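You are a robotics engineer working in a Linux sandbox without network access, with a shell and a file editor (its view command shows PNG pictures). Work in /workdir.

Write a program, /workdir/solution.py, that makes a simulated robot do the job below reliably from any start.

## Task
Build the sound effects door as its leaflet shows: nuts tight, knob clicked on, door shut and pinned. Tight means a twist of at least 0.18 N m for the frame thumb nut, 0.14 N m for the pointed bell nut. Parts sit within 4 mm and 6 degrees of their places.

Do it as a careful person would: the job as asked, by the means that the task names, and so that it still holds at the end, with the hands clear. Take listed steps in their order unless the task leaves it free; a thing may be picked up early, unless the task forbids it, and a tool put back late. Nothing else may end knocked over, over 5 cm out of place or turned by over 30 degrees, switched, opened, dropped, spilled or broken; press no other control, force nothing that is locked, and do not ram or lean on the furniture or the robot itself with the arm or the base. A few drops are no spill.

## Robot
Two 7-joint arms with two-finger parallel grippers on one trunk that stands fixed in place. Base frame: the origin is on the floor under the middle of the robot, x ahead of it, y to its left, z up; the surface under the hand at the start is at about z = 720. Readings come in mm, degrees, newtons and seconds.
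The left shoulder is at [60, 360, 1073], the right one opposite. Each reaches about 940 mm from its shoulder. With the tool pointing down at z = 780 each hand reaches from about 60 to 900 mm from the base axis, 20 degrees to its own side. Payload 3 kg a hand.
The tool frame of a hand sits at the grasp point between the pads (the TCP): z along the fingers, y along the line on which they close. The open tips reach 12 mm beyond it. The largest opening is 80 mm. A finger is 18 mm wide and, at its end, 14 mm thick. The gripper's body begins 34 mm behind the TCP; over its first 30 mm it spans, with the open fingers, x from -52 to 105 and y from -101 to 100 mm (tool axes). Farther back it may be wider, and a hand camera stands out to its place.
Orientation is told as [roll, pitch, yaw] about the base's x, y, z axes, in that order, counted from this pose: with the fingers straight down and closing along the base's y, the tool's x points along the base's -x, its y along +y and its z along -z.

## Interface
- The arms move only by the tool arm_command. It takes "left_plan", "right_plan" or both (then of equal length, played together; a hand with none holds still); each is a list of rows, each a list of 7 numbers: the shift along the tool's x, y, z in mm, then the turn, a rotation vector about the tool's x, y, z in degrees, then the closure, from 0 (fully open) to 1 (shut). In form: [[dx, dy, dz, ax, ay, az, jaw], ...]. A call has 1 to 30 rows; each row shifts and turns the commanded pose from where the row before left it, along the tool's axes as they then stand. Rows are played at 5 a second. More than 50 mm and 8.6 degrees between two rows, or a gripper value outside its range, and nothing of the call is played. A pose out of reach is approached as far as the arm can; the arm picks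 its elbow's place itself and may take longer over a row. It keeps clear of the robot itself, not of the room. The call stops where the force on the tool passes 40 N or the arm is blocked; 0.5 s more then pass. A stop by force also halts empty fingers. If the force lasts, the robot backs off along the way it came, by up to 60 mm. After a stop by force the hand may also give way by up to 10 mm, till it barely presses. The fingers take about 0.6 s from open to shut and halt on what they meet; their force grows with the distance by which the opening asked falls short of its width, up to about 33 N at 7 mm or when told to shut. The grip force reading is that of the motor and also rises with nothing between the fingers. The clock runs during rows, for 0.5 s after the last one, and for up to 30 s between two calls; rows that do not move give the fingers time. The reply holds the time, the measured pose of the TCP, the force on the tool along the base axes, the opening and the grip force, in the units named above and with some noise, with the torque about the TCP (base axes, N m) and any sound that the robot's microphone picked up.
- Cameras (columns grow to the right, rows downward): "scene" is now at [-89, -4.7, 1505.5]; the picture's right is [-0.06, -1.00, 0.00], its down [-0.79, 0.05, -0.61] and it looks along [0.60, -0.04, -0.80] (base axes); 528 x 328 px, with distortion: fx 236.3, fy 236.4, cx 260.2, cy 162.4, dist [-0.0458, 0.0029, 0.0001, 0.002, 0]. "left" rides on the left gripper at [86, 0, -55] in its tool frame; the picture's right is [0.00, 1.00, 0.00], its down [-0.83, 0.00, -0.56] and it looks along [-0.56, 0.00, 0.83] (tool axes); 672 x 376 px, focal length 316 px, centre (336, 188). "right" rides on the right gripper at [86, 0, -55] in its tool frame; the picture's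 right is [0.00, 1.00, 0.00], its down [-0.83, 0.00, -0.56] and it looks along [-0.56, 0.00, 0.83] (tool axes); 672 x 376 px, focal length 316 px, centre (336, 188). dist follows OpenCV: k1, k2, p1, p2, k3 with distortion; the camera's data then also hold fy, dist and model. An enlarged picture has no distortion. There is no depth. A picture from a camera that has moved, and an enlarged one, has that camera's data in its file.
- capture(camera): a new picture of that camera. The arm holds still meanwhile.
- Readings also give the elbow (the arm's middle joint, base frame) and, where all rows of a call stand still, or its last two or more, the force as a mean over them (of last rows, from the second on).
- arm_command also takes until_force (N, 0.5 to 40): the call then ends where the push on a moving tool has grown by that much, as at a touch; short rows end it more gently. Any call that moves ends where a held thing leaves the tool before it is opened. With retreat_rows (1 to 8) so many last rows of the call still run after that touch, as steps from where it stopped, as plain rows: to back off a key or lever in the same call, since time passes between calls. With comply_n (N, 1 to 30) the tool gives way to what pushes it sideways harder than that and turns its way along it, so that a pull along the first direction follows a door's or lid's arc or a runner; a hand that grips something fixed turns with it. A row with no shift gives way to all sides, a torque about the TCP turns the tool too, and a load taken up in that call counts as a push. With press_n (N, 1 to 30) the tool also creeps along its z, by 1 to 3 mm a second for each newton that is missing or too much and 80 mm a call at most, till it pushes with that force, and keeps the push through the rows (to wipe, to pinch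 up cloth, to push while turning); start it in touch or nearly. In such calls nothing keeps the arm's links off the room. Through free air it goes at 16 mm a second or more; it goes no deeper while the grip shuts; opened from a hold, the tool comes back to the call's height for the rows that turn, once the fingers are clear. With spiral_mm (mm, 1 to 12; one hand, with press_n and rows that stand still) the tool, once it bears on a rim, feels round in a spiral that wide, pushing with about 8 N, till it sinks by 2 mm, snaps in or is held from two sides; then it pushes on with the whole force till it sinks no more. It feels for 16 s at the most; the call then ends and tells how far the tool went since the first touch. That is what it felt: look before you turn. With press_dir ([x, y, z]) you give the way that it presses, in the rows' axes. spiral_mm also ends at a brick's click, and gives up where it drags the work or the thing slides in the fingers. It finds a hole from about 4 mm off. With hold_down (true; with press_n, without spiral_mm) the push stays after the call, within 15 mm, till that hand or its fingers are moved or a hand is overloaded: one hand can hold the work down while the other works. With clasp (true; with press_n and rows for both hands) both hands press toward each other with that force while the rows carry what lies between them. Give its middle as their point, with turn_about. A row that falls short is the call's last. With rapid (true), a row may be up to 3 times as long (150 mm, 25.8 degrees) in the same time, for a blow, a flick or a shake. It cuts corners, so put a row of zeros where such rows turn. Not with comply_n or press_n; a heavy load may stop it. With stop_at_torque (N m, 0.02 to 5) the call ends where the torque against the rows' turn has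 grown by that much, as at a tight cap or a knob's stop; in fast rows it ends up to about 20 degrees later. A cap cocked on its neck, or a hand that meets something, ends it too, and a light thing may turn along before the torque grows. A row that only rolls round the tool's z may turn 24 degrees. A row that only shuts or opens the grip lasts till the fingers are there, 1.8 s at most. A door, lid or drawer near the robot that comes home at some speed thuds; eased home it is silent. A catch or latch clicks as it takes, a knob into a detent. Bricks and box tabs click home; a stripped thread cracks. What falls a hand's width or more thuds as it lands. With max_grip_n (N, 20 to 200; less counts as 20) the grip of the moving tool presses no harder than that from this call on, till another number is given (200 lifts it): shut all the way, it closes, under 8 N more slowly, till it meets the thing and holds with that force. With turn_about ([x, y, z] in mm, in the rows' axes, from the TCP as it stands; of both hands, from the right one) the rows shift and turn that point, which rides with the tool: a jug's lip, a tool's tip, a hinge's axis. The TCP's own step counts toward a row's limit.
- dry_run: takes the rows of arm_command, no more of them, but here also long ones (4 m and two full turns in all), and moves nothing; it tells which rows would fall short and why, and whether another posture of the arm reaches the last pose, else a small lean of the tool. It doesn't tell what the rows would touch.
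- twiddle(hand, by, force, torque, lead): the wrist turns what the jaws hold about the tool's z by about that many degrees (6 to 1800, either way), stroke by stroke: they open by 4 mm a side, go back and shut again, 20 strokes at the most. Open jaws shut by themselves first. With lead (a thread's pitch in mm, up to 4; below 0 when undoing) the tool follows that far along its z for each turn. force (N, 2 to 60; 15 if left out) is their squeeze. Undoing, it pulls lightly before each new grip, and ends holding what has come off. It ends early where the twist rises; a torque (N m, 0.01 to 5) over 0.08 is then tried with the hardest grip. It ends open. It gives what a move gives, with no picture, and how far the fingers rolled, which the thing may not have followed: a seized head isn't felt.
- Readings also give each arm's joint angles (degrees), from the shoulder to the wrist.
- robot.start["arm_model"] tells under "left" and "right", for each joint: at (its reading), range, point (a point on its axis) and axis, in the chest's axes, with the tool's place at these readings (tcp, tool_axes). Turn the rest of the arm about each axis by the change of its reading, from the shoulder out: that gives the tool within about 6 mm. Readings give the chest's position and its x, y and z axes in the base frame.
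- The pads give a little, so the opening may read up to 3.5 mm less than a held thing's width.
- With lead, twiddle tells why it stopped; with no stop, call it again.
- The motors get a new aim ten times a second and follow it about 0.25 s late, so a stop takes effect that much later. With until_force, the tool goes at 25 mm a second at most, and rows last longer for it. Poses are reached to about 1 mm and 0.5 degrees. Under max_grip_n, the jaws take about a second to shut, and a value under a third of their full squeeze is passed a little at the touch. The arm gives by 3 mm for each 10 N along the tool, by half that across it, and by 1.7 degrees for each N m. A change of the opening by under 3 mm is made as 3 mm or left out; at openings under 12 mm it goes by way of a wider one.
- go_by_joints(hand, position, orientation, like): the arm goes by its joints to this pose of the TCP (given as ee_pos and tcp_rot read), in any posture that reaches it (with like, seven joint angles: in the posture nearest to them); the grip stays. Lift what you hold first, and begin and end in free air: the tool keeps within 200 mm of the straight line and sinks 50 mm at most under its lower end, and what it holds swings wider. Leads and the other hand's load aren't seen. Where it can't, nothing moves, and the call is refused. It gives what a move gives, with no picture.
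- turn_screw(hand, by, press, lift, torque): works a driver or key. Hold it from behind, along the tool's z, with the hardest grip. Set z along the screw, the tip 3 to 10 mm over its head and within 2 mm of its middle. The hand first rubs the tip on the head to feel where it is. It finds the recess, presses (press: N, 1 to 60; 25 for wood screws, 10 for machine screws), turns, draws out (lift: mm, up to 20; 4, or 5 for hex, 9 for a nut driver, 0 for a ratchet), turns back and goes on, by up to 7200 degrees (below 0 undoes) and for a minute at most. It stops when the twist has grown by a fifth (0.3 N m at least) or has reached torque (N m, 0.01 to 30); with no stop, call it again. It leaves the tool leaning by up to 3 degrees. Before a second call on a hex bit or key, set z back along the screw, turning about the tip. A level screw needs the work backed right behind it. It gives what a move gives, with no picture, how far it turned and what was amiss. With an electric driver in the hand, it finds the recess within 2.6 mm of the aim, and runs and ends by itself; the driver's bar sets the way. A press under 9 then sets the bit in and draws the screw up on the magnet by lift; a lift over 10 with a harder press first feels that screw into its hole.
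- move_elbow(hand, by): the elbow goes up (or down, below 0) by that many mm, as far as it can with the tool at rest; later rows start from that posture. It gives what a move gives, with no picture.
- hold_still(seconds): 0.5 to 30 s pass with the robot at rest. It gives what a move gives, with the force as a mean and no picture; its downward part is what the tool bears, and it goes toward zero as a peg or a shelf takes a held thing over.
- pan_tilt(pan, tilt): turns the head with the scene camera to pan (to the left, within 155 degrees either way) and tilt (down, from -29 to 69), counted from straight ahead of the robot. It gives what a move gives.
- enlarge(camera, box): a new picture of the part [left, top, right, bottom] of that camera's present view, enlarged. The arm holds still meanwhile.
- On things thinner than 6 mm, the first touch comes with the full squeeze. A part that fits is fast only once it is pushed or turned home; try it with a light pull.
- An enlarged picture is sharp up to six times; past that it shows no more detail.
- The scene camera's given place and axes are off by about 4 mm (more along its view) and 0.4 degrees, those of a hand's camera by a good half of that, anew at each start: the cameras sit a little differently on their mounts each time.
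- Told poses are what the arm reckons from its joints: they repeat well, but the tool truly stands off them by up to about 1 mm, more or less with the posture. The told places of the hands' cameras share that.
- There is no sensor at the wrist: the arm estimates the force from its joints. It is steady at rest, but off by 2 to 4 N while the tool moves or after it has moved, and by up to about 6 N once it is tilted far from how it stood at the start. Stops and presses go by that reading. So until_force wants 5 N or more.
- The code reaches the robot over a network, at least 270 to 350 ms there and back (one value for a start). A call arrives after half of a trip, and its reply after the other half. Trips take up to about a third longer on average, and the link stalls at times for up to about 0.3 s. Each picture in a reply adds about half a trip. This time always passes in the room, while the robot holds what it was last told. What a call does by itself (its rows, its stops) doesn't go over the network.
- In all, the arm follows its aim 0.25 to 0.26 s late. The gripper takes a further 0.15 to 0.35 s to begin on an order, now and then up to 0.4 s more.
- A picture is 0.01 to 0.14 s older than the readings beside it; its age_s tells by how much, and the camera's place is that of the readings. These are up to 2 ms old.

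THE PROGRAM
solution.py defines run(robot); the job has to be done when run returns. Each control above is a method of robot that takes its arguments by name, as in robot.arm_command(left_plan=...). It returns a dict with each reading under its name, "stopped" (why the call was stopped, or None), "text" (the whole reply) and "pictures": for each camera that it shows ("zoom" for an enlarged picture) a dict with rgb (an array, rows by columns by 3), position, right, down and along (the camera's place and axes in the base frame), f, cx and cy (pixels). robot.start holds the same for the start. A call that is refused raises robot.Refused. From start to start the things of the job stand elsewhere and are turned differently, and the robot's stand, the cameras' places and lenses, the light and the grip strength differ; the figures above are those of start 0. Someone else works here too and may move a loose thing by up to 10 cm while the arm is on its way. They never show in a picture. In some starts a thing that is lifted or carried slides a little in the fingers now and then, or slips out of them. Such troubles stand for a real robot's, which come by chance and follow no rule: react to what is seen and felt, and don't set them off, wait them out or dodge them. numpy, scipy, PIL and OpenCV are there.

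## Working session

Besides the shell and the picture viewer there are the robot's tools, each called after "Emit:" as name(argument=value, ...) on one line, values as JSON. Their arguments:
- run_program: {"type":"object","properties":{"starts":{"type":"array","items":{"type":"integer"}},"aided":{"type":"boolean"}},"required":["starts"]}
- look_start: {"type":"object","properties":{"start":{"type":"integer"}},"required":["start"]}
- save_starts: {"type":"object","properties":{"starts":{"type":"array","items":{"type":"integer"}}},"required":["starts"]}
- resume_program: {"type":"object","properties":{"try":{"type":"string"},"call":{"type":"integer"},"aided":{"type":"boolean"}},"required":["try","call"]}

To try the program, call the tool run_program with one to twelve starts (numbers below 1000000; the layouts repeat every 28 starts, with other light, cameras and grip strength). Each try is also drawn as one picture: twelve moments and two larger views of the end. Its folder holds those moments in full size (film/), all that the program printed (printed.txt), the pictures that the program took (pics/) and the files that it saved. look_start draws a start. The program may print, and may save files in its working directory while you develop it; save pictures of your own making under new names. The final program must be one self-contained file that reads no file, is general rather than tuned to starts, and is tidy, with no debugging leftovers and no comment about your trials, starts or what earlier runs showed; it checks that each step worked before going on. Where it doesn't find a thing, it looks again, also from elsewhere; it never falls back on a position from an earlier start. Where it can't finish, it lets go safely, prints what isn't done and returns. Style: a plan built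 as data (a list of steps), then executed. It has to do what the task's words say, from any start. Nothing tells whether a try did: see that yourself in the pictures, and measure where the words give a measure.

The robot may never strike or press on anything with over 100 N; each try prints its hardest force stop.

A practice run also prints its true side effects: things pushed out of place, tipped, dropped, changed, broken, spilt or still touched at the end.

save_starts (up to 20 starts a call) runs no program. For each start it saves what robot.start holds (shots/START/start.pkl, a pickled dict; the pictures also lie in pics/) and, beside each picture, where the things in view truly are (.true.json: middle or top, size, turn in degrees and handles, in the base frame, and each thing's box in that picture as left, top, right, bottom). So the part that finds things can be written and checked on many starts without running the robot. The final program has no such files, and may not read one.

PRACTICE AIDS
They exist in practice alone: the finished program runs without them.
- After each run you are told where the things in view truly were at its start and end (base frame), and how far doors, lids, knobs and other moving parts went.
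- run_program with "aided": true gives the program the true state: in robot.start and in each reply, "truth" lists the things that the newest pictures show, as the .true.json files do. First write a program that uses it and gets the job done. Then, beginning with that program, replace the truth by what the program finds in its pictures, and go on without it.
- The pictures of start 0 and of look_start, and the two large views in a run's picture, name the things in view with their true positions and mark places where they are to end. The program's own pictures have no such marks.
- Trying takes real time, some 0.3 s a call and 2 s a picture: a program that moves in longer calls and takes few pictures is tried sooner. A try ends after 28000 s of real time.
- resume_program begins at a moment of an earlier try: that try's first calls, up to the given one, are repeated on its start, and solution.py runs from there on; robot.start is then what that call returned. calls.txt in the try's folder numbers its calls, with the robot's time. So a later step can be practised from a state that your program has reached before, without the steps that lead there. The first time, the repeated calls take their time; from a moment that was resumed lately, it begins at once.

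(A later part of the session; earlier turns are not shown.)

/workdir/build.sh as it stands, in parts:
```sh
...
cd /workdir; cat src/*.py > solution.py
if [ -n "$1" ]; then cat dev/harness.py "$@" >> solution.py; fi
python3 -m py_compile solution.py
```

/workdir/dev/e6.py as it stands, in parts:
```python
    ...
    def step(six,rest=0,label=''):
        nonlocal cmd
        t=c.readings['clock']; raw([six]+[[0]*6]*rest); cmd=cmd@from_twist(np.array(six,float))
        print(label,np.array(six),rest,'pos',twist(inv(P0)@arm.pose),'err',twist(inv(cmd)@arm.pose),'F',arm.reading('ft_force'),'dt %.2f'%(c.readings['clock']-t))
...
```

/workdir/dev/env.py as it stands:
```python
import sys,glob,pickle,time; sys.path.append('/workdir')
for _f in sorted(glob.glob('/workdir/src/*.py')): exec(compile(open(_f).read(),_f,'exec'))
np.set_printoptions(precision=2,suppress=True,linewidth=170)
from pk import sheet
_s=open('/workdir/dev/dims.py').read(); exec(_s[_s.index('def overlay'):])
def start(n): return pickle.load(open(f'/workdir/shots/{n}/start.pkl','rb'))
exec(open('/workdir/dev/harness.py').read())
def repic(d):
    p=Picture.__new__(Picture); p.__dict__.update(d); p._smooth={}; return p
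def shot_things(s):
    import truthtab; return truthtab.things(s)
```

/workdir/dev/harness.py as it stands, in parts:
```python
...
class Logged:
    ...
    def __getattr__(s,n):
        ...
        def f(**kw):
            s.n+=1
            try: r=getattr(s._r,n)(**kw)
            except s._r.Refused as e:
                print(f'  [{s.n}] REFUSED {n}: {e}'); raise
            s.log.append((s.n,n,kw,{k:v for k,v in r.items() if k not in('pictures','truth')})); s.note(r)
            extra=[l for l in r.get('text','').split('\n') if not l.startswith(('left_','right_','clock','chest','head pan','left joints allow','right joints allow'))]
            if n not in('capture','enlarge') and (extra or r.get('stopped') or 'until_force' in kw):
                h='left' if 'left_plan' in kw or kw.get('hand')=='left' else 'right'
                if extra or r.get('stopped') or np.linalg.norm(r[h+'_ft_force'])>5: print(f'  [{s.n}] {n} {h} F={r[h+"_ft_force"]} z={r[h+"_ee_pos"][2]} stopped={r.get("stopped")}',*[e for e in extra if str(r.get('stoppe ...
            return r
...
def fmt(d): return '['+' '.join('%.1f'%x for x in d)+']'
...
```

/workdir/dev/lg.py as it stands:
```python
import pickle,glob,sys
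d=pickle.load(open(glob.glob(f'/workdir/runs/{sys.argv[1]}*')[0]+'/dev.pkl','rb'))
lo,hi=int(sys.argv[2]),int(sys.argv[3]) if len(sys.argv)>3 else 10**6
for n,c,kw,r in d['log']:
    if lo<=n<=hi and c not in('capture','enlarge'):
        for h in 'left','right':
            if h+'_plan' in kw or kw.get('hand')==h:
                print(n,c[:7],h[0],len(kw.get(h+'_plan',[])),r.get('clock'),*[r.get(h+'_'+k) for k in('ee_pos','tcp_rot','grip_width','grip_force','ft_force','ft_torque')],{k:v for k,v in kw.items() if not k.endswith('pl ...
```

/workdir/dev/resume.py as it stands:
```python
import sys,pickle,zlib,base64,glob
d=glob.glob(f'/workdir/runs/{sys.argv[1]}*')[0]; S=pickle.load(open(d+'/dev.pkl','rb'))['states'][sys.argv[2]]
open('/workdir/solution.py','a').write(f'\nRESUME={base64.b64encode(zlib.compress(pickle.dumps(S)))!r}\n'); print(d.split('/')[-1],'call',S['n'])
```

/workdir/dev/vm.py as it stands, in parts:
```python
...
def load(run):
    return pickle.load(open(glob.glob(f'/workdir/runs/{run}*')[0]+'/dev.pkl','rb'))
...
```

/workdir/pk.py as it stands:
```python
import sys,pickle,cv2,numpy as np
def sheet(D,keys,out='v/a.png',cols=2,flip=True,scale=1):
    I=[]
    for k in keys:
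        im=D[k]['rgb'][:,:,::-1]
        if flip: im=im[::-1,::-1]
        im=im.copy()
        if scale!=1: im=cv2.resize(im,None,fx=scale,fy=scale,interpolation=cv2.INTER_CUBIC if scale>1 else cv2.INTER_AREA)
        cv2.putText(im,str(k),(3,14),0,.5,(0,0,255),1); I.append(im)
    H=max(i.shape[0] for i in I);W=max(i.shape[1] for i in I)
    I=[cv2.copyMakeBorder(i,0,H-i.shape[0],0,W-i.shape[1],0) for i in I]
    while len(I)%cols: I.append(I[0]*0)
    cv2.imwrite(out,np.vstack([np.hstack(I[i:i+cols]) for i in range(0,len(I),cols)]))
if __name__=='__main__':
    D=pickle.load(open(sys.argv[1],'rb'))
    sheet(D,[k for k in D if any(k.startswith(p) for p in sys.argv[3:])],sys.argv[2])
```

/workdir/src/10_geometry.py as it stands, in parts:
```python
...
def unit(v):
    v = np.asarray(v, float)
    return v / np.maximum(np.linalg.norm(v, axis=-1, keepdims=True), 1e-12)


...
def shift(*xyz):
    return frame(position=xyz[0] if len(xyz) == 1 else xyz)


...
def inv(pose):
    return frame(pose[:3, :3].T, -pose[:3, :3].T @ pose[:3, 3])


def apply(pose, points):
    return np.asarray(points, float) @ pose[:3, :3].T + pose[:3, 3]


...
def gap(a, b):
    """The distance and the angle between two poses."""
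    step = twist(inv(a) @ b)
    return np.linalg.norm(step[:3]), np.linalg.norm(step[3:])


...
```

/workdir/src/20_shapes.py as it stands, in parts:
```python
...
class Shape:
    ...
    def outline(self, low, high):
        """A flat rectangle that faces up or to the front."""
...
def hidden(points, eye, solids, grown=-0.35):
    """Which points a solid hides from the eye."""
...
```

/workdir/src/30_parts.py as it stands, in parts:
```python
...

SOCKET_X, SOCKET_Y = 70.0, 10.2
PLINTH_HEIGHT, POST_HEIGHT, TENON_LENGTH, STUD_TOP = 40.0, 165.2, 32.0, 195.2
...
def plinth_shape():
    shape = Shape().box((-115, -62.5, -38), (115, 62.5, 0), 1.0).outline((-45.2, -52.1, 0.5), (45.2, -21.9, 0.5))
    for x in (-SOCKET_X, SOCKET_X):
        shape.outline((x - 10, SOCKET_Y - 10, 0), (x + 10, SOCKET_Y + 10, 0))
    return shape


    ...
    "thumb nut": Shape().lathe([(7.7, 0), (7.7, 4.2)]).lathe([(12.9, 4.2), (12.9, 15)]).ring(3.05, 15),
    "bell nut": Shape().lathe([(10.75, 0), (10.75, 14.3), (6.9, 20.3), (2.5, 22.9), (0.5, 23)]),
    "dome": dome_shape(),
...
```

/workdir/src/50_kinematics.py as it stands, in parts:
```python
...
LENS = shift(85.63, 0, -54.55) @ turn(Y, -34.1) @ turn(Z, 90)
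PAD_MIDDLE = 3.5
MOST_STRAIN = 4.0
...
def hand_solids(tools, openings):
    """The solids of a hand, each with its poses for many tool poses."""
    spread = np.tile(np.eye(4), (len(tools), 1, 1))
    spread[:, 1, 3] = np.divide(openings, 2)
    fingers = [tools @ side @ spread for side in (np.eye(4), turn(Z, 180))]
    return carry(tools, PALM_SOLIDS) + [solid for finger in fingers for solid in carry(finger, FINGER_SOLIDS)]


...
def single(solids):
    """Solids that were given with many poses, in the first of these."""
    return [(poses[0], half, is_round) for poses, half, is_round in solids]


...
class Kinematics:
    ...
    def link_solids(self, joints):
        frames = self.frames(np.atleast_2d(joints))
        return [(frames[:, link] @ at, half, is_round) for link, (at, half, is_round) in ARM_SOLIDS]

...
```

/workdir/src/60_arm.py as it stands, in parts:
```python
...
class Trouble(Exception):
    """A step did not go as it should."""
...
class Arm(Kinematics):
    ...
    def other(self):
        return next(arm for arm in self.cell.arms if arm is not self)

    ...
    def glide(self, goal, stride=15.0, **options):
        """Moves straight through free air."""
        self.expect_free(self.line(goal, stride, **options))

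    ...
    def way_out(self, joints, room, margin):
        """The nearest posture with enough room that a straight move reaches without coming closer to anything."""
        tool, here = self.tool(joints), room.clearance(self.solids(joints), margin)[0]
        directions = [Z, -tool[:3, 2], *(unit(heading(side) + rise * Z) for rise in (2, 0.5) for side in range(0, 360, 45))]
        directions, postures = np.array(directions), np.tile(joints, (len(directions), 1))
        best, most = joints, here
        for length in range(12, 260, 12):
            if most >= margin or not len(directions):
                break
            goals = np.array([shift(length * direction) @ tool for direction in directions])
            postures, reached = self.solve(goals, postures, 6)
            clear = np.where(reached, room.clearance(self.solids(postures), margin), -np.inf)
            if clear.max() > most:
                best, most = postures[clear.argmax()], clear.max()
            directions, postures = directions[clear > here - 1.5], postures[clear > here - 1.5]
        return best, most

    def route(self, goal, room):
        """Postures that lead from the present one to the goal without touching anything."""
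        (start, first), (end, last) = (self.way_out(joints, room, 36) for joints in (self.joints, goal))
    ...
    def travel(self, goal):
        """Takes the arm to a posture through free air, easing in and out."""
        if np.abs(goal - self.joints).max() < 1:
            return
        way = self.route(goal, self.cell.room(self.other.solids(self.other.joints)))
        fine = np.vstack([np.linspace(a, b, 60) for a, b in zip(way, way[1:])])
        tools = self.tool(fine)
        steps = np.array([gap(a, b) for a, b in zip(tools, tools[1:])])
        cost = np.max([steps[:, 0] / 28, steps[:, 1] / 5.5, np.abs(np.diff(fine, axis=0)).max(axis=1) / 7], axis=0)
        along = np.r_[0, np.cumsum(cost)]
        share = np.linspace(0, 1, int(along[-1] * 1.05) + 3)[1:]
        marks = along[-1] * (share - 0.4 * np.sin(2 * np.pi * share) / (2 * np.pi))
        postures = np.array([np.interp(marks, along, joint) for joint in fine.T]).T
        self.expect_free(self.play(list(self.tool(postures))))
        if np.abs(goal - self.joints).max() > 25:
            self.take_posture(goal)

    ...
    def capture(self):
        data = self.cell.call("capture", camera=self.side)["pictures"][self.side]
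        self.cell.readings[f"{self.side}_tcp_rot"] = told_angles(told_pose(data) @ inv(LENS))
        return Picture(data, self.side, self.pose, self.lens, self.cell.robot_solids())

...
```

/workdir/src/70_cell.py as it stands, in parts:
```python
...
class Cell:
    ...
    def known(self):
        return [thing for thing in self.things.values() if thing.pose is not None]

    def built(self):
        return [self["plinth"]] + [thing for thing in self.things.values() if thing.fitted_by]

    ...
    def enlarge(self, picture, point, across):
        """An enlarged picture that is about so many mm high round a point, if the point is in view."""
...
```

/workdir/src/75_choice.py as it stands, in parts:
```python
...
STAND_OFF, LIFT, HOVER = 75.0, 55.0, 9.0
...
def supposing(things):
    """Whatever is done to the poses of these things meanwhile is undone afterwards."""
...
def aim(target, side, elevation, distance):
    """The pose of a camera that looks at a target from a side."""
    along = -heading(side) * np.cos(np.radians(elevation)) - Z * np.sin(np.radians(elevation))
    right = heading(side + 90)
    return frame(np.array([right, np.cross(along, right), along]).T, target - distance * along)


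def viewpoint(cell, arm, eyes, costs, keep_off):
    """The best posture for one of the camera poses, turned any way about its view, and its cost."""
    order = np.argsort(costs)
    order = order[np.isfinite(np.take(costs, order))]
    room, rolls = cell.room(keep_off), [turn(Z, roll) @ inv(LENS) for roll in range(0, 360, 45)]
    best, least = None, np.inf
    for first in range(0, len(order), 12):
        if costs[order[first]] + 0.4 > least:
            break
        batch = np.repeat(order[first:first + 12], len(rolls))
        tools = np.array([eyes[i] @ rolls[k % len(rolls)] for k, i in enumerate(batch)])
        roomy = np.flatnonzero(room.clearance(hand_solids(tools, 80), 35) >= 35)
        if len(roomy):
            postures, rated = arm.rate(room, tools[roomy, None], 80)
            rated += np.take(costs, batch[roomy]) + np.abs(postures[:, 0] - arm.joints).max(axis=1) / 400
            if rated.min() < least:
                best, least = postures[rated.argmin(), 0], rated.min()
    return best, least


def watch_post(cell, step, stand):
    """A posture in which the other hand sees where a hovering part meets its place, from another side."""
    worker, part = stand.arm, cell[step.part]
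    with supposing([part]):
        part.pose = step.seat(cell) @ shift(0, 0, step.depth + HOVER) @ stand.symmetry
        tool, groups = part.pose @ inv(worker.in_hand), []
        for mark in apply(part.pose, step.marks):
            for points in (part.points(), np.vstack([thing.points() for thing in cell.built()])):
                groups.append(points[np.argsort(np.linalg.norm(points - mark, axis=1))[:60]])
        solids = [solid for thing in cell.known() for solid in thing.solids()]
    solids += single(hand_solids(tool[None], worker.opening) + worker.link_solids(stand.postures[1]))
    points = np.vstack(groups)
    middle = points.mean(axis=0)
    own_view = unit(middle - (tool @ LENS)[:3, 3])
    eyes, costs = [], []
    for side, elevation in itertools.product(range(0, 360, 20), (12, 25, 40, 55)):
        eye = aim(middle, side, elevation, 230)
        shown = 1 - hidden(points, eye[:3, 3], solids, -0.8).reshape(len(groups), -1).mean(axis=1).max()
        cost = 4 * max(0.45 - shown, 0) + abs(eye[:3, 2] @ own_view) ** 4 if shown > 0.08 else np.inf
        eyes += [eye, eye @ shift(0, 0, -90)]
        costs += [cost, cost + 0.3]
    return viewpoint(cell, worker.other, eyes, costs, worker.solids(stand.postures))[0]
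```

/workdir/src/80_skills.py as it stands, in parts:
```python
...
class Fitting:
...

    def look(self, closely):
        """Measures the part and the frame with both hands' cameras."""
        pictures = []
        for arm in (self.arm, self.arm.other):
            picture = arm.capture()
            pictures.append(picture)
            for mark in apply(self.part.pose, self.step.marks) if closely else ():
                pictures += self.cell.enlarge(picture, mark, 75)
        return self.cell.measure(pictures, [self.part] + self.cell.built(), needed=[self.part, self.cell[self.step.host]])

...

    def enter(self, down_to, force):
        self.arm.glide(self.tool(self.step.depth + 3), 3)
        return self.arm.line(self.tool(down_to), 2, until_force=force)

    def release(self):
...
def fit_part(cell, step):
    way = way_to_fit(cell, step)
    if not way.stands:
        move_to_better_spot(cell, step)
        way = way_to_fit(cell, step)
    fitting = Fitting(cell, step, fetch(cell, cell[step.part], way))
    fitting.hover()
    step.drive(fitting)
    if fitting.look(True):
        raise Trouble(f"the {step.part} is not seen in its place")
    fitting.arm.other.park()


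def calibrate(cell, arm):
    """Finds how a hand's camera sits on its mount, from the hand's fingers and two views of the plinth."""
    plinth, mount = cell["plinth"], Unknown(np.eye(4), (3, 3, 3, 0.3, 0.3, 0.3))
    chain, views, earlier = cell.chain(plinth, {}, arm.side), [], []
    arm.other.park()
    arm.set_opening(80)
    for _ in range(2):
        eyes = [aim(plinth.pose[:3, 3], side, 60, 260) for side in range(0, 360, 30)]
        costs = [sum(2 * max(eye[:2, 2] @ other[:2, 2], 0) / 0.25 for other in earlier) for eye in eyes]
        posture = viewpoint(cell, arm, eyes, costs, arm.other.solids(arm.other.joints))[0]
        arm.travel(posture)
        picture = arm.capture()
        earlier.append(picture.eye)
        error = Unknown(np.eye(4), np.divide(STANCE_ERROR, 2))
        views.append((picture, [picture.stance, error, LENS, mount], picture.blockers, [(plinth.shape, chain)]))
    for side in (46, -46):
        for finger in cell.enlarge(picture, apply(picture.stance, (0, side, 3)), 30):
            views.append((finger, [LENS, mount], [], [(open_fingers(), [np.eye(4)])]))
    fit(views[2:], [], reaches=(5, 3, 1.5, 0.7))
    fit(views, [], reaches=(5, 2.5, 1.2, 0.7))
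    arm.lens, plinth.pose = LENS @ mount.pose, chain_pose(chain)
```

```bash
cd /workdir && python3 - <<'E'
import pickle,sys; sys.path.append('/workdir')
from pk import sheet
O=pickle.load(open('/tmp/O.pkl','rb'))
sheet(O,['pl_top_z0','pl_top_z1','pl_obl_z0','pl_obl_z1','hp_lo_z0','hp_lo_z1','hp_top_z0','hp_top_z2','lp_in_z0','lp_in_z1','lp_end_z0','lp_end_z1'],'v/a.png',3)
sheet(O,['door_l_z0','door_l_z1','door_l_z2','door_r_z0','door_r_z1','door_r_z2','door_t_z0','door_t_z1','door_f_z0','li_lo_z0','li_side_z0','li_top_z0'],'v/b.png',3)
E
```

```text
(no output)
```

View /workdir/v/a.png

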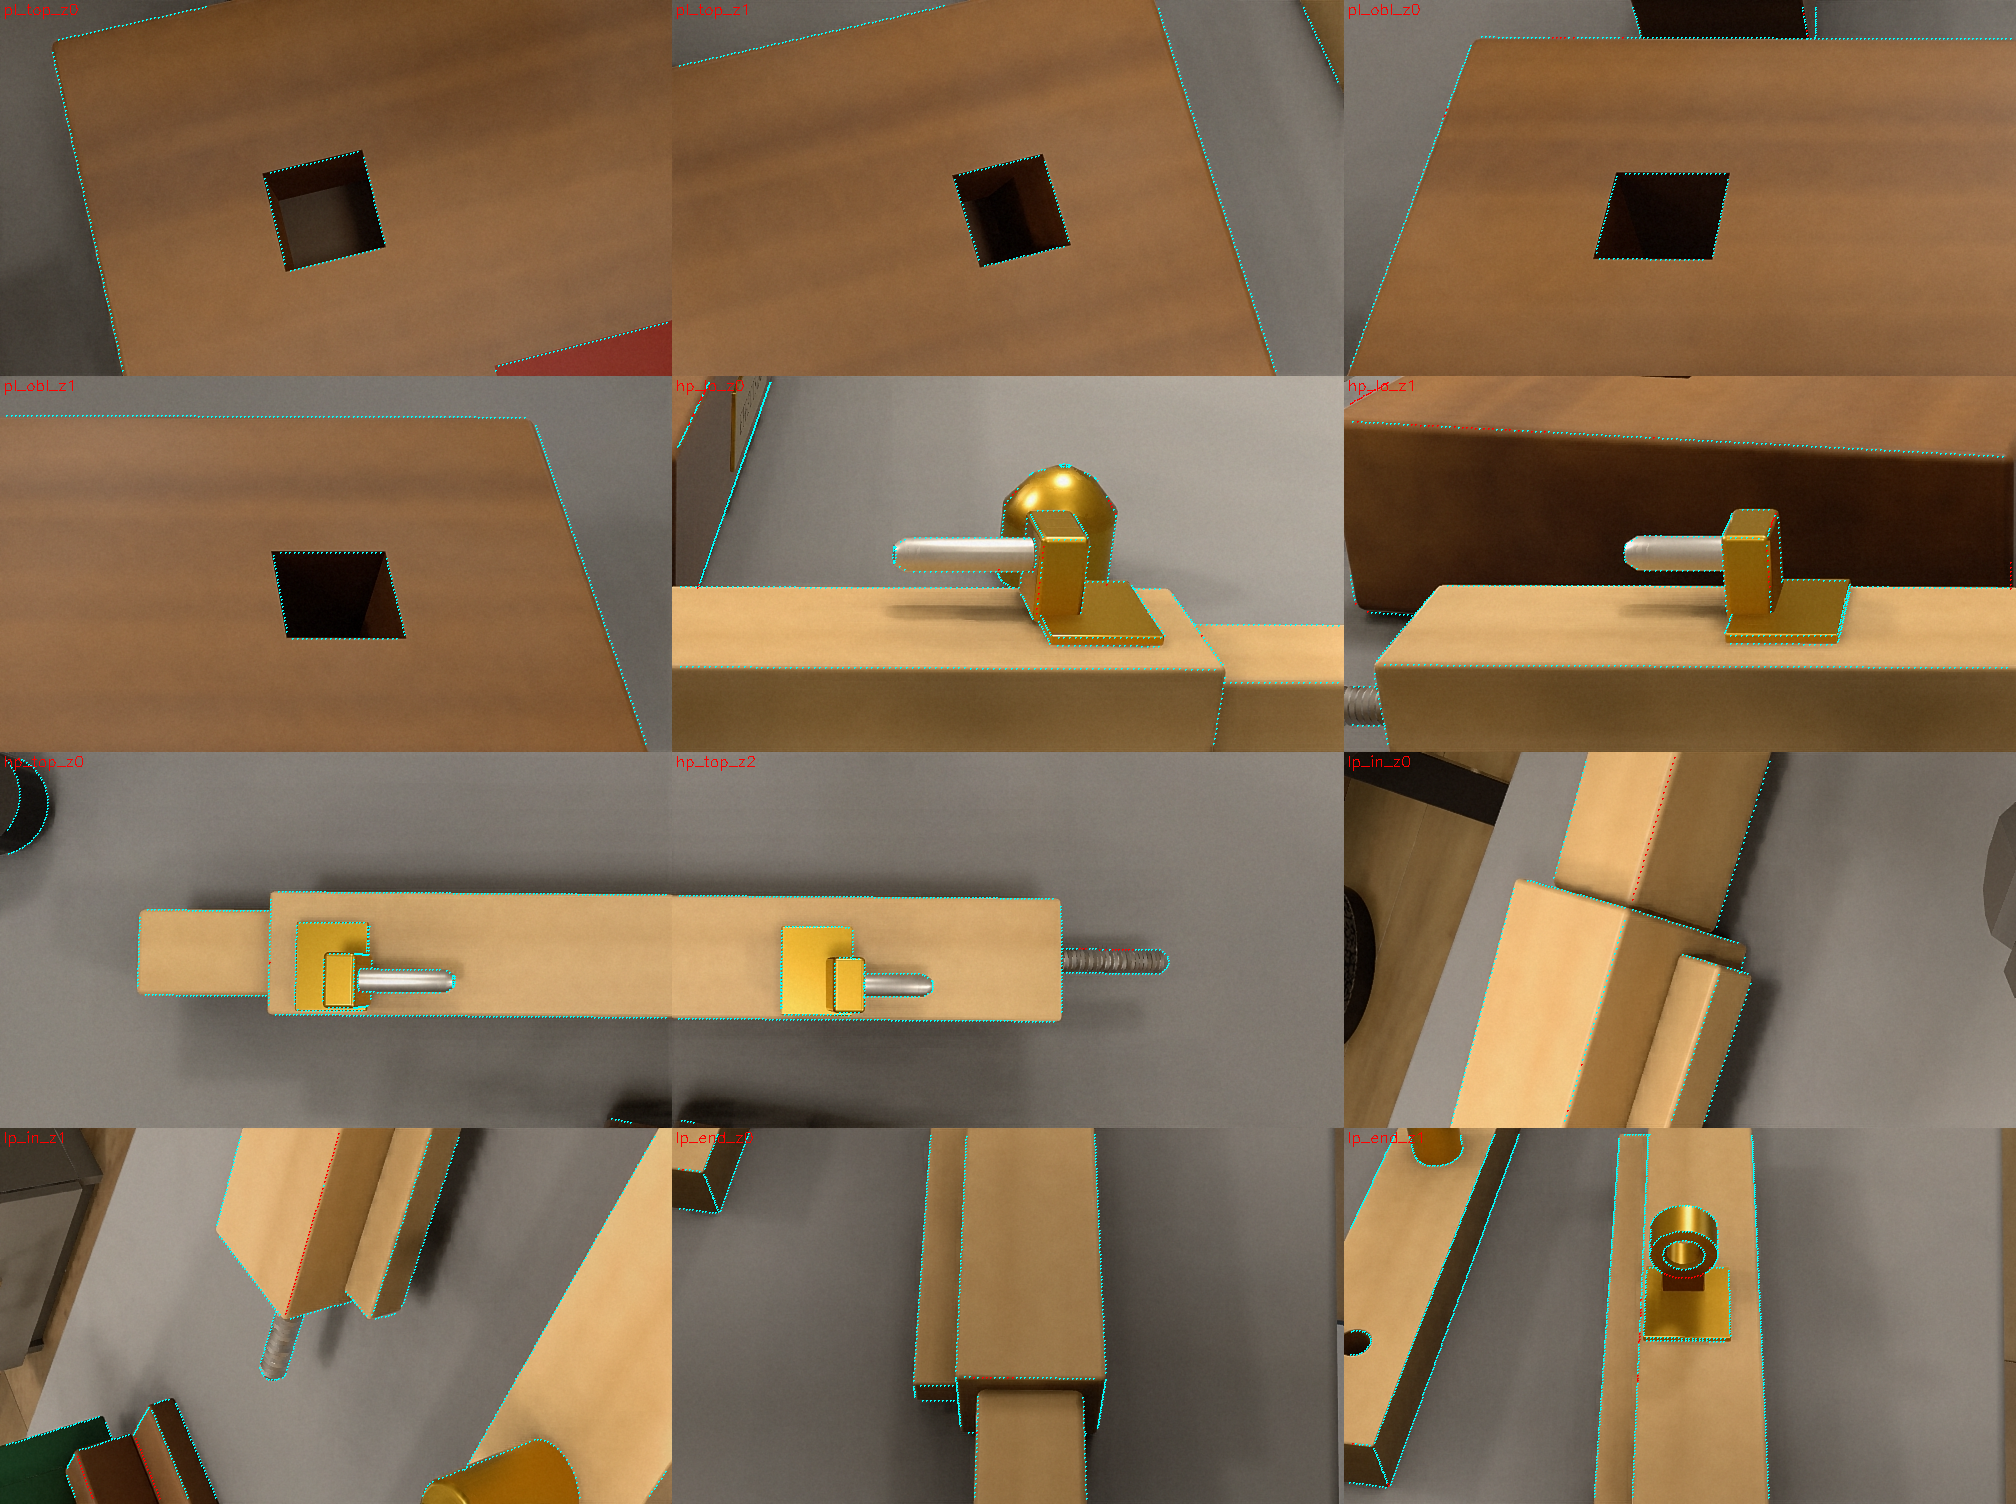

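View /workdir/v/b.png

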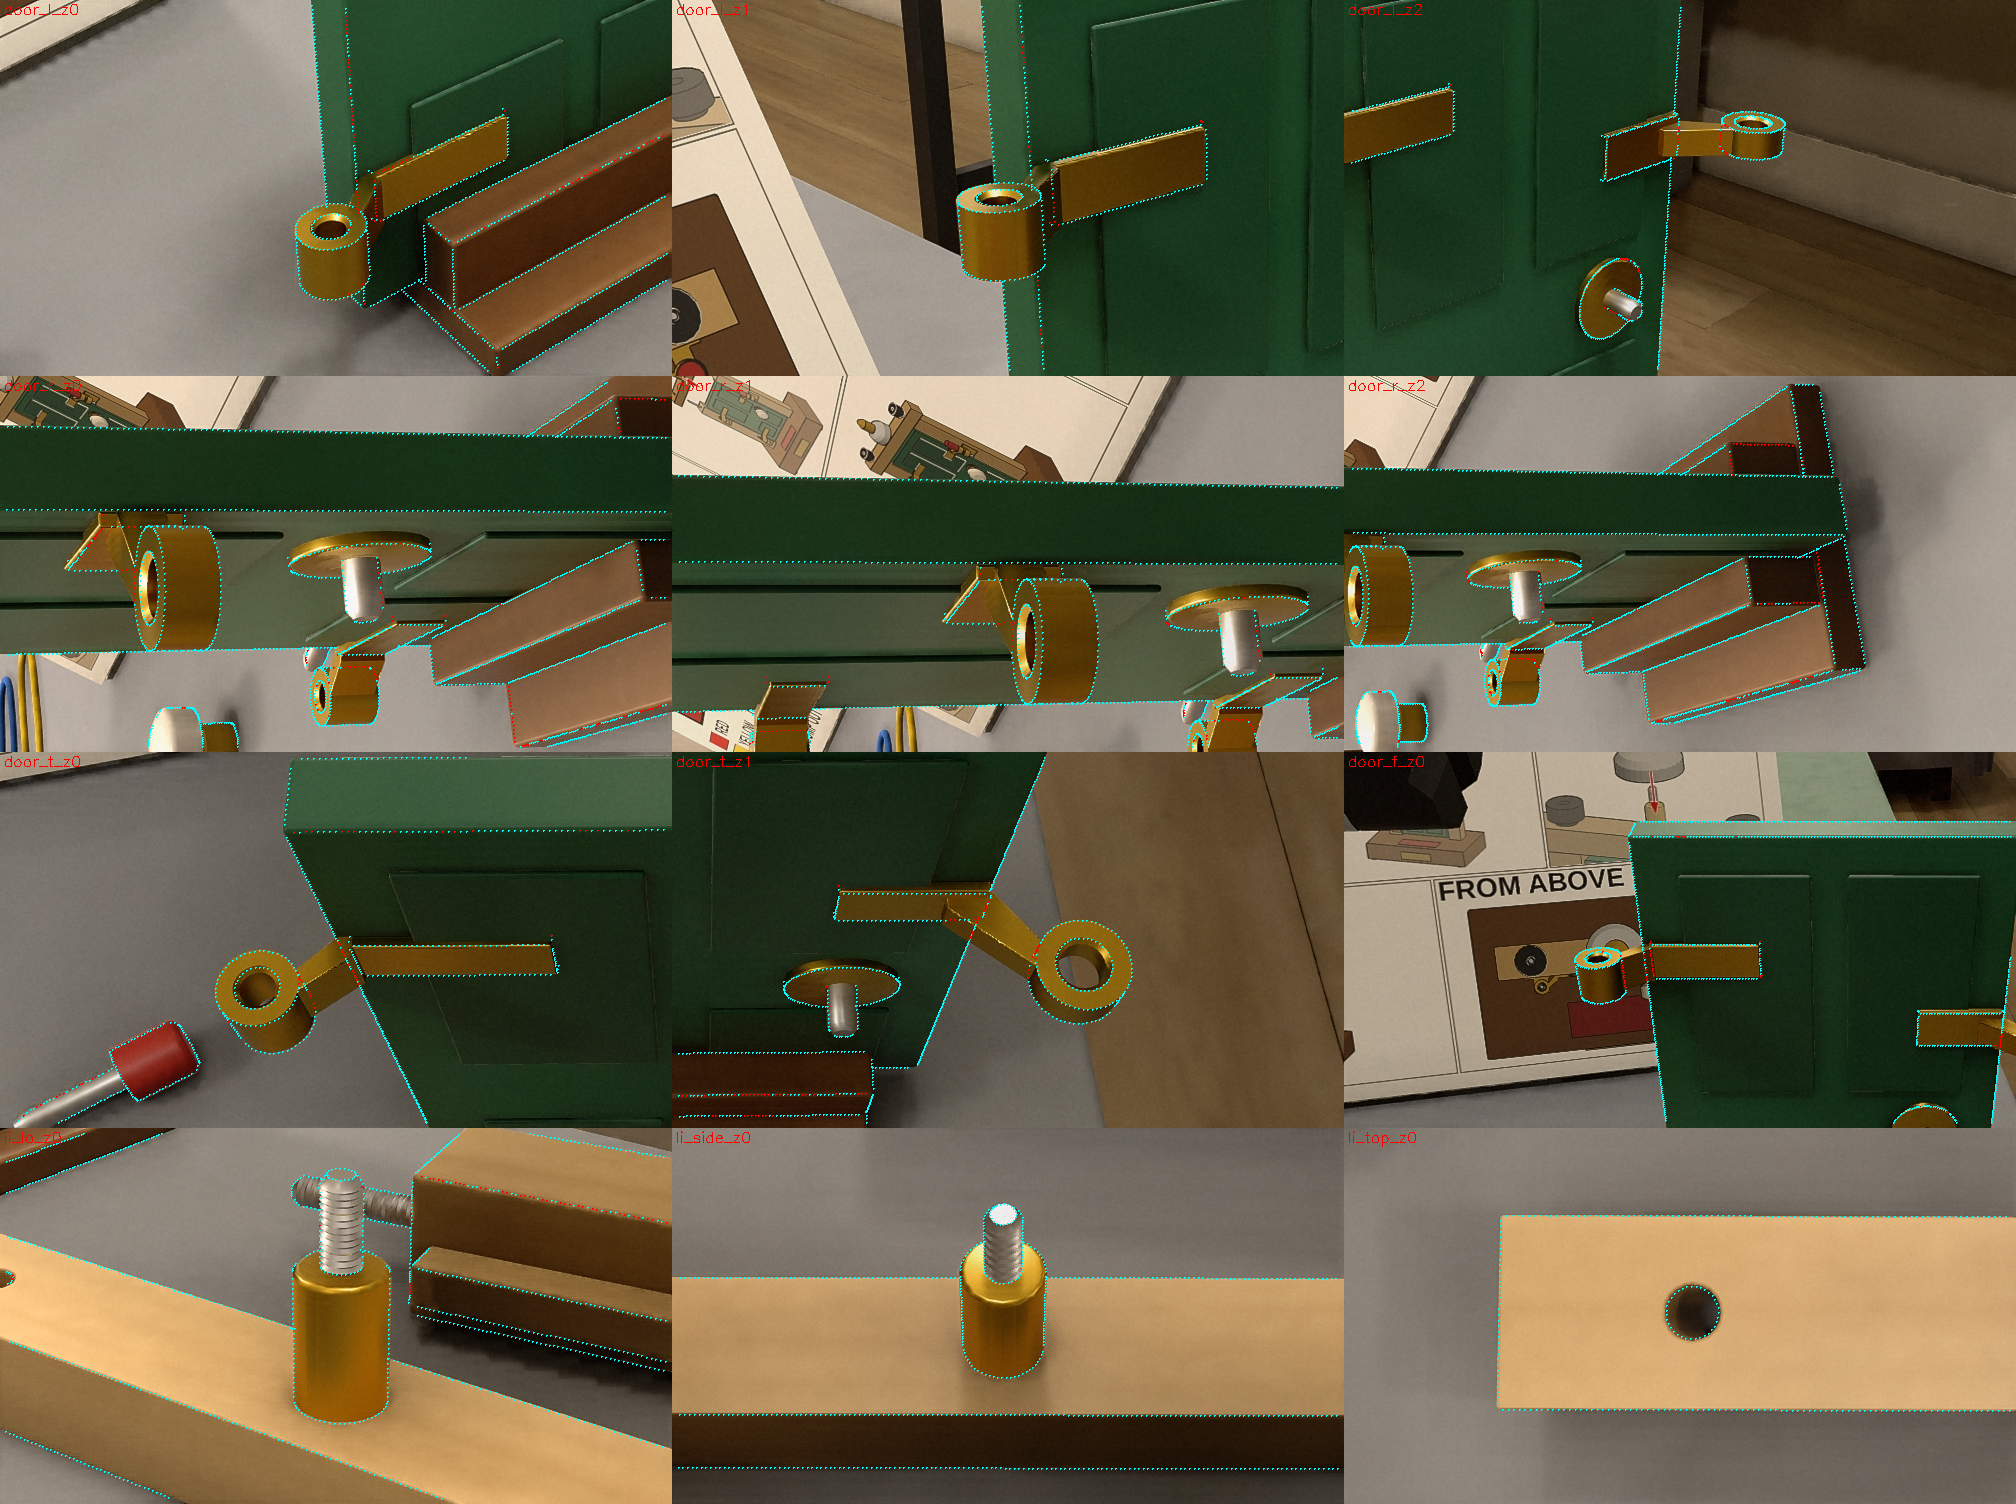

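```bash
cd /workdir && python3 - <<'E'
p='src/30_parts.py'; s=open(p).read()
s=s.replace("SOCKET_X, SOCKET_Y = 70.0, 10.2","SOCKET_X, SOCKET_Y = 70.0, 16.1")
s=s.replace("(115, 62.5, 0), 1.0).outline((-45.2, -52.1, 0.5), (45.2, -21.9, 0.5))","(115, 62.5, 0), 1.4).outline((-45.1, -52.05, 0.5), (45.1, -21.9, 0.5))")
s=s.replace("[(10.75, 0), (10.75, 14.3), (6.9, 20.3), (2.5, 22.9), (0.5, 23)]","[(10.75, 0), (10.75, 14.2), (6.7, 20.4), (0.9, 23.5)]")
open(p,'w').write(s)

p='src/75_choice.py'; s=open(p).read()
i=s.index('def watch_post(')
s=s[:i]+'''def watch_posts(cell, step, stand):
    """Postures in which the other hand sees a hovering part meet its place, so that two sides are seen in all."""
    worker, part = stand.arm, cell[step.part]
    with supposing([part]):
        part.pose = step.seat(cell) @ shift(0, 0, step.depth + HOVER) @ stand.symmetry
        tool, groups = part.pose @ inv(worker.in_hand), []
        for mark in apply(part.pose, step.marks):
            for points in (part.points(), np.vstack([thing.points() for thing in cell.built()])):
                groups.append(points[np.argsort(np.linalg.norm(points - mark, axis=1))[:60]])
        solids = [solid for thing in cell.known() for solid in thing.solids()]
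    solids += single(hand_solids(tool[None], worker.opening) + worker.link_solids(stand.postures[1]))
    points = np.vstack(groups)
    middle = points.mean(axis=0)

    def shown(eye):
        local = apply(inv(eye), points)
        seen = np.all(np.abs(local[:, :2]) < HAND_VIEW * local[:, 2:], axis=1) & ~hidden(points, eye[:3, 3], solids, -0.8)
        return seen.reshape(len(groups), -1).mean(axis=1).min()

    eyes = [aim(middle, side, elevation, distance)
            for side in range(0, 360, 20) for elevation in (12, 25, 40, 55) for distance in (230, 320)]
    costs = np.array([4 * max(0.45 - share, 0) if share > 0.08 else np.inf for share in map(shown, eyes)])
    costs += [np.linalg.norm(eye[:3, 3] - middle) / 300 for eye in eyes]
    sights, postures = [tool @ LENS] if shown(tool @ LENS) > 0.15 else [], []
    while len(sights) < 2:
        alike = [sum(2 * (unit(middle - sight[:3, 3]) @ eye[:3, 2]) ** 4 for sight in sights) for eye in eyes]
        posture = viewpoint(cell, worker.other, eyes, costs + alike, worker.solids(stand.postures))
        if posture is None:
            raise Trouble(f"the place of the {part.name} cannot be seen")
        postures.append(posture)
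        sights.append(worker.other.tool(posture) @ LENS)
    return postures
'''
s=s.replace('''turned any way about its view, and its cost."""''','''turned any way about its view."""''').replace("    return best, least\n\n\ndef watch_posts","    return best\n\n\ndef watch_posts")
open(p,'w').write(s)
p='src/50_kinematics.py'; s=open(p).read()
s=s.replace("PAD_MIDDLE = 3.5","HAND_VIEW = np.array([1.0, 0.56])\nPAD_MIDDLE = 3.5")
open(p,'w').write(s)

p='src/80_skills.py'; s=open(p).read()
s=s.replace("arm.other.solids(arm.other.joints))[0]","arm.other.solids(arm.other.joints))")
i=s.index('    def look(self'); j=s.index('    def enter(')
s=s[:i]+'''    def pictures(self, arm, closely=True):
        picture = arm.capture()
        marks = apply(self.part.pose, self.step.marks) if closely else ()
        return [picture] + [closer for mark in marks for closer in self.cell.enlarge(picture, mark, 75)]

    def measure(self, pictures):
        """Measures the part and all that is built."""
        things = [self.part] + [thing for thing in self.cell.built() if thing is not self.part]
        unseen = self.cell.measure(pictures, things, needed=[self.part, self.cell[self.step.host]])
        if unseen:
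            raise Trouble(f"the {unseen[0].name} is not where it should be")

    def look(self, closely=True):
        self.measure(self.pictures(self.arm, closely) + self.pictures(self.arm.other, closely))

    def hover(self):
        """Brings the part to just over its place and measures it there."""
        watcher, posts = self.arm.other, watch_posts(self.cell, self.step, self.stand)
        self.arm.travel(self.stand.postures[0])
        watcher.travel(posts[-1])
        self.look(closely=False)
        self.arm.glide(self.tool(self.step.depth + HOVER, self.step.lead_in))
        self.arm.glide(self.tool(self.step.depth + HOVER), 8)
        pictures = self.pictures(self.arm)
        for posture in posts[::-1]:
            watcher.travel(posture)
            pictures += self.pictures(watcher)
        self.measure(pictures)

'''+s[j:]
s=s.replace('''    if fitting.look(True):
        raise Trouble(f"the {step.part} is not seen in its place")
''','''    fitting.look()
''')
s=s.replace('''        self.arm.glide(self.tool(self.step.depth + 3), 3)
''','''        self.arm.glide(self.tool(self.step.depth + 3), 3)
        print("  miss", fmt(apply(inv(self.step.seat(self.cell)) @ self.part.pose, self.step.marks).ravel()))
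''')
open(p,'w').write(s)
p='src/60_arm.py'; s=open(p).read()
s=s.replace("        if np.abs(goal - self.joints).max() < 1:\n            return","        if gap(self.pose, self.tool(goal)) < (2,) and np.abs(goal - self.joints).max() < 25:\n            return")
s=s.replace("if gap(self.pose, self.tool(goal)) < (2,) and","if max(gap(self.pose, self.tool(goal))) < 2 and")
open(p,'w').write(s)
p='dev/harness.py'; s=open(p).read()
s=s.replace("""stopped={r.get("stopped")}'""","""stopped={(r.get("stopped") or "")[:70]}'""")
open(p,'w').write(s)
E
./build.sh dev/a1.py; python3 dev/resume.py 012 'move bell nut'
```

```text
012_start13 call 35
```

Emit:
resume_program(try="012_start13", call=35, aided=true)

```text
start 13: the program ran to its end; ended at 310 s after 104 calls; force stops 0; side effects: none; picture: runs/014_start13/film.png
truly, at the start (base frame, mm): door plinth middle [605.0, 102.0, 740.0], turned -156.0 degrees; hinge post middle [698.0, 257.0, 741.0], turned -133.0 degrees; latch post middle [385.0, -38.0, 745.0], turned -137.0 degrees; small door middle [561.0, -169.0, 806.0], turned -131.0 degrees; lintel middle [464.0, -19.0, 746.0], turned -49.0 degrees; bell dome middle [851.0, 95.0, 729.0], turned -31.0 degrees; locking pin middle [808.0, 289.0, 727.0], turned 5.0 degrees; china door knob middle [684.0, -56.0, 733.0], turned -3.0 degrees; frame thumb nut middle [414.0, 120.0, 727.0], turned 23.0 degrees; frame thumb nut middle [494.0, 219.0, 727.0], turned 130.0 degrees; pointed bell nut middle [723.0, -14.0, 731.0], turned 11.0 degrees; slotted door rest middle [571.0, -175.0, 732.0], turned -131.0 degrees; pin block middle [788.0, 46.0, 735.0], turned -135.0 degrees; door leaflet middle [880.0, -157.0, 853.0], turned -148.0 degrees
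truly, at the end (base frame, mm): door plinth middle [605.0, 102.0, 740.0], turned -156.0 degrees; hinge post middle [672.0, 121.0, 842.0], turned -156.0 degrees; latch post middle [547.0, 71.0, 842.0], turned -156.0 degrees; small door middle [601.0, 104.0, 841.0], turned -156.0 degrees; lintel middle [464.0, -19.0, 746.0], turned -49.0 degrees; bell dome middle [590.0, -50.0, 729.0], turned -95.0 degrees; locking pin middle [808.0, 289.0, 727.0], turned 5.0 degrees; china door knob middle [684.0, -56.0, 733.0], turned -3.0 degrees; frame thumb nut middle [414.0, 120.0, 727.0], turned 23.0 degrees; frame thumb nut middle [494.0, 219.0, 727.0], turned 130.0 degrees; pointed bell nut middle [723.0, -14.0, 731.0], turned 11.0 degrees; pin block middle [788.0, 46.0, 735.0], turned -135.0 degrees; slotted door rest middle [571.0, -175.0, 732.0], turned -131.0 degrees; door leaflet middle [880.0, -157.0, 853.0], turned -148.0 degrees
== hinge post call 35 t=76 cpu=0
  fetch hinge post l90@151 0.6
  [39] m0 l1 hinge post 0.95 
  [44] m1 l1 hinge post* 0.97 
  [50] m2 l2 hinge post* 0.94 | plinth 0.94 [0.6 -0.3 -0.5 -0.0 0.0 0.0] 
  [59] m3 l5 hinge post* 0.93 [0.1 0.1 0.0 0.5 0.0 0.1] | plinth 0.94 [-1.1 -0.0 0.6 0.0 -0.1 0.1] 
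  miss [-0.6 -0.4 3.7]
  [61] arm_command left F=[5.1, 1.4, 0.2] z=911.0 stopped=
  [66] m4 l3 hinge post 0.92 [0.2 0.1 0.5 -0.3 0.1 -0.5] | plinth 0.95 
  seat error [-0.1 -0.   0.6 -0.3  0.1 -0.5] truth ([673.0, 122.0, 842.0], -156.0, 0, [728.0, 955.0])
== latch post call 68 t=152 cpu=3
  fetch latch post l75@152 0.6
  [72] m5 l1 latch post 0.94 
  [77] m6 l1 latch post* 0.94 [0.5 0.2 0.0 0.1 -0.1 -0.1] 
  [83] m7 l2 latch post* 0.94 [0.0 0.0 -0.1 0.6 -0.2 0.2] | plinth 0.95 [-1.2 -0.4 -0.4 -0.0 0.0 -0.0] | hinge post 0.86 
  [92] m8 l5 latch post* 0.94 | plinth 0.93 [1.2 0.1 -0.1 -0.0 0.0 -0.0] | hinge post 0.87 
  miss [-0.3 -0.7 2.7]
  [94] arm_command left F=[2.9, 0.4, 5.0] z=912.3 stopped=
  [99] m9 l3 latch post 0.86 [-0.0 -0.6 0.2 -0.8 0.1 0.0] | plinth 0.98 [0.1 -0.6 -0.1 0.1 0.0 0.0] | hinge post 0.93 
  seat error [-0.1 -0.1  0.3 -0.9  0.  -0. ] truth ([547.0, 71.0, 842.0], -156.0, 0, [728.0, 955.0])
== door call 100 t=229 cpu=8
  fetch door r0@150 0.2
  [105] m10 r1 door 0.77 [-0.6 0.8 -0.0 -0.0 -0.0 -0.3] 
  [110] m11 r1 door* 0.73 
  [115] m12 r2 door* 0.79 | plinth 0.94 [0.1 0.8 1.0 -0.0 0.0 -0.0] | hinge post 0.90 | latch post 0.87 
  [127] m13 r9 door* 0.87 [-0.1 -0.1 -0.6 0.1 -0.1 0.1] | plinth 0.98 [-0.2 0.6 0.3 0.1 0.1 0.0] | hinge post 0.96 | latch post 0.81 
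  miss [-62.5 -15.5 43.5 -62.8 -15.0 137.9]
  [129] arm_command right F=[-2.5, -2.8, 6.2] z=913.6 stopped=
  [138] m14 r6 door 0.89 [0.3 -0.4 -1.4 -0.2 0.8 -0.3] | plinth 0.97 [0.2 -0.2 -0.8 0.1 -0.2 -0.1] | hinge post 0.94 | latch post 0.87 
  seat error [-0.8  2.4 -0.2 -0.   0.2  2. ] truth ([601.0, 104.0, 841.0], -156.0, 90, [762.0, 921.0])
== end call 139 t=310 cpu=18
```

View /workdir/runs/014_start13/film.png

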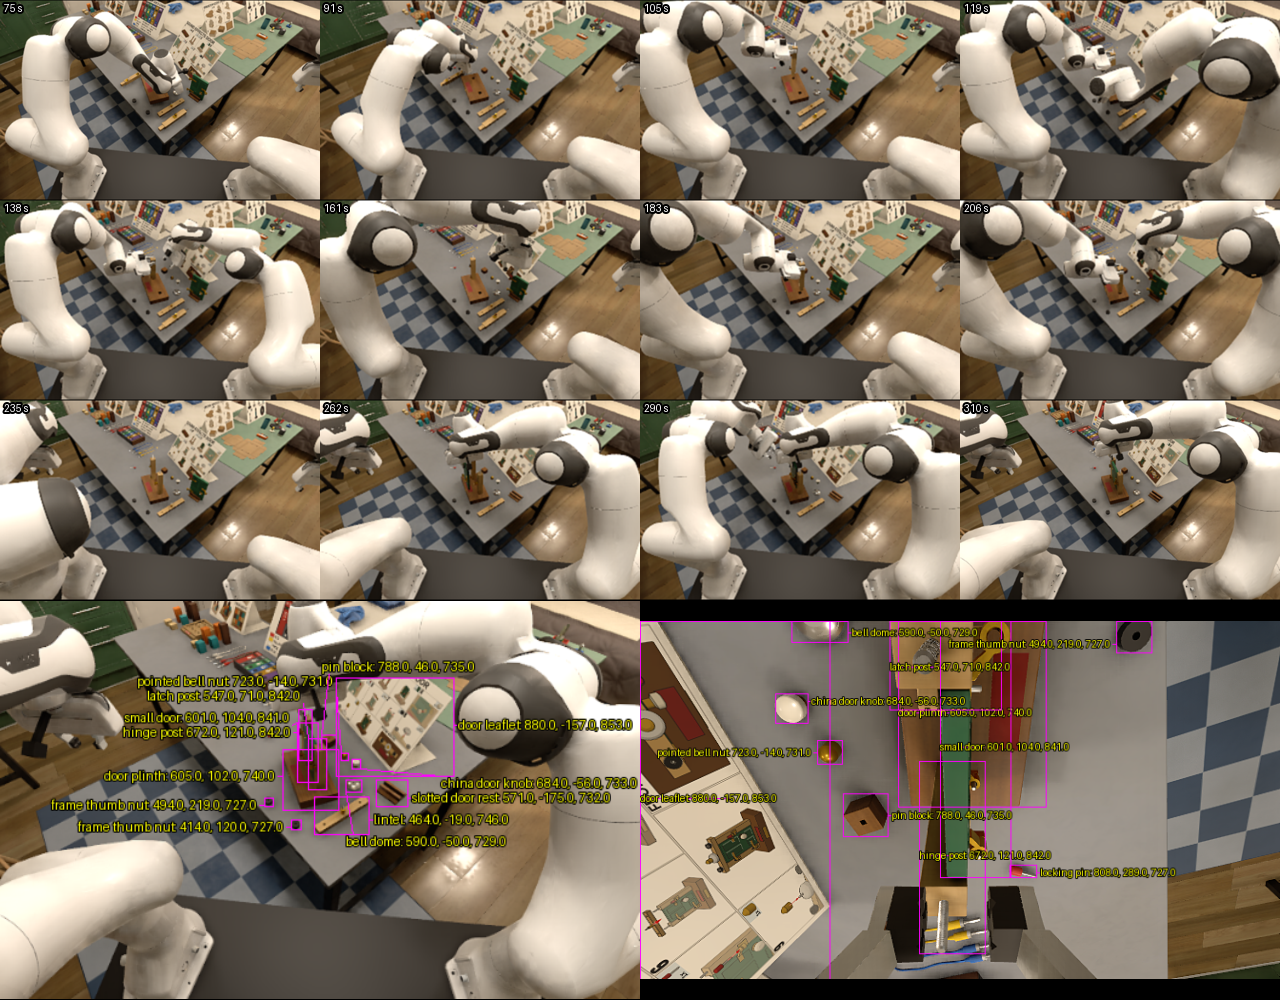

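```bash
cd /workdir && python3 dev/lg.py 014 60 62; python3 dev/lg.py 014 93 95;  python3 dev/lg.py 014 128 133; python3 dev/vm.py 014 13
```

```text
60 arm_com l 2 133.2 [673.7, 119.2, 946.9] [19.8, -89.5, -85.8] 28.1 32.6 [6.1, -0.3, -5.2] [-0.5, -0.36, -0.21] 
61 arm_com l 20 138.0 [673.5, 119.6, 911.0] [5.9, -89.7, -72.1] 28.1 32.9 [5.1, 1.4, 0.2] [-0.42, -0.19, -0.48] {'until_force': 12}
62 arm_com l 2 139.9 [673.4, 119.6, 911.0] [6.3, -89.7, -72.5] 37.1 0.0 [6.3, 0.8, -4.6] [-0.42, -0.32, -0.46] 
93 arm_com l 3 210.9 [550.2, 63.8, 946.6] [0.2, -74.7, -65.9] 36.7 32.0 [4.4, -0.5, -5.5] [-0.52, -0.32, -0.26] 
94 arm_com l 19 215.6 [551.1, 62.0, 912.3] [0.0, -74.7, -66.1] 36.7 31.9 [2.9, 0.4, 5.0] [-0.26, -0.01, -0.27] {'until_force': 12}
95 arm_com l 2 217.7 [551.1, 62.0, 912.3] [-0.1, -74.7, -66.1] 45.6 0.0 [5.5, 0.4, -3.4] [-0.36, -0.15, -0.38] 
128 arm_com r 3 290.2 [607.9, 96.4, 937.0] [0.2, 0.1, 21.6] 12.1 32.1 [0.0, 0.0, 0.5] [0.02, 0.15, 0.2] 
129 arm_com r 13 293.6 [607.9, 96.0, 913.6] [0.0, -0.1, 22.1] 12.1 32.0 [-2.5, -2.8, 6.2] [0.16, 0.2, 0.19] {'until_force': 12}
130 arm_com r 2 294.9 [609.6, 94.6, 913.5] [-0.1, -0.1, 23.8] 12.1 32.2 [-3.8, -2.2, 7.4] [-0.1, 0.37, 0.05] 
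131 arm_com r 2 297.1 [609.5, 94.8, 913.5] [-0.2, -0.1, 23.8] 21.1 0.1 [-0.8, -0.4, 1.0] [-0.02, 0.22, 0.04] 
132 arm_com r 8 299.5 [609.6, 95.4, 985.3] [-0.2, -0.1, 23.8] 21.1 0.0 [0.2, 0.0, 0.0] [0.07, 0.1, -0.13] 
```

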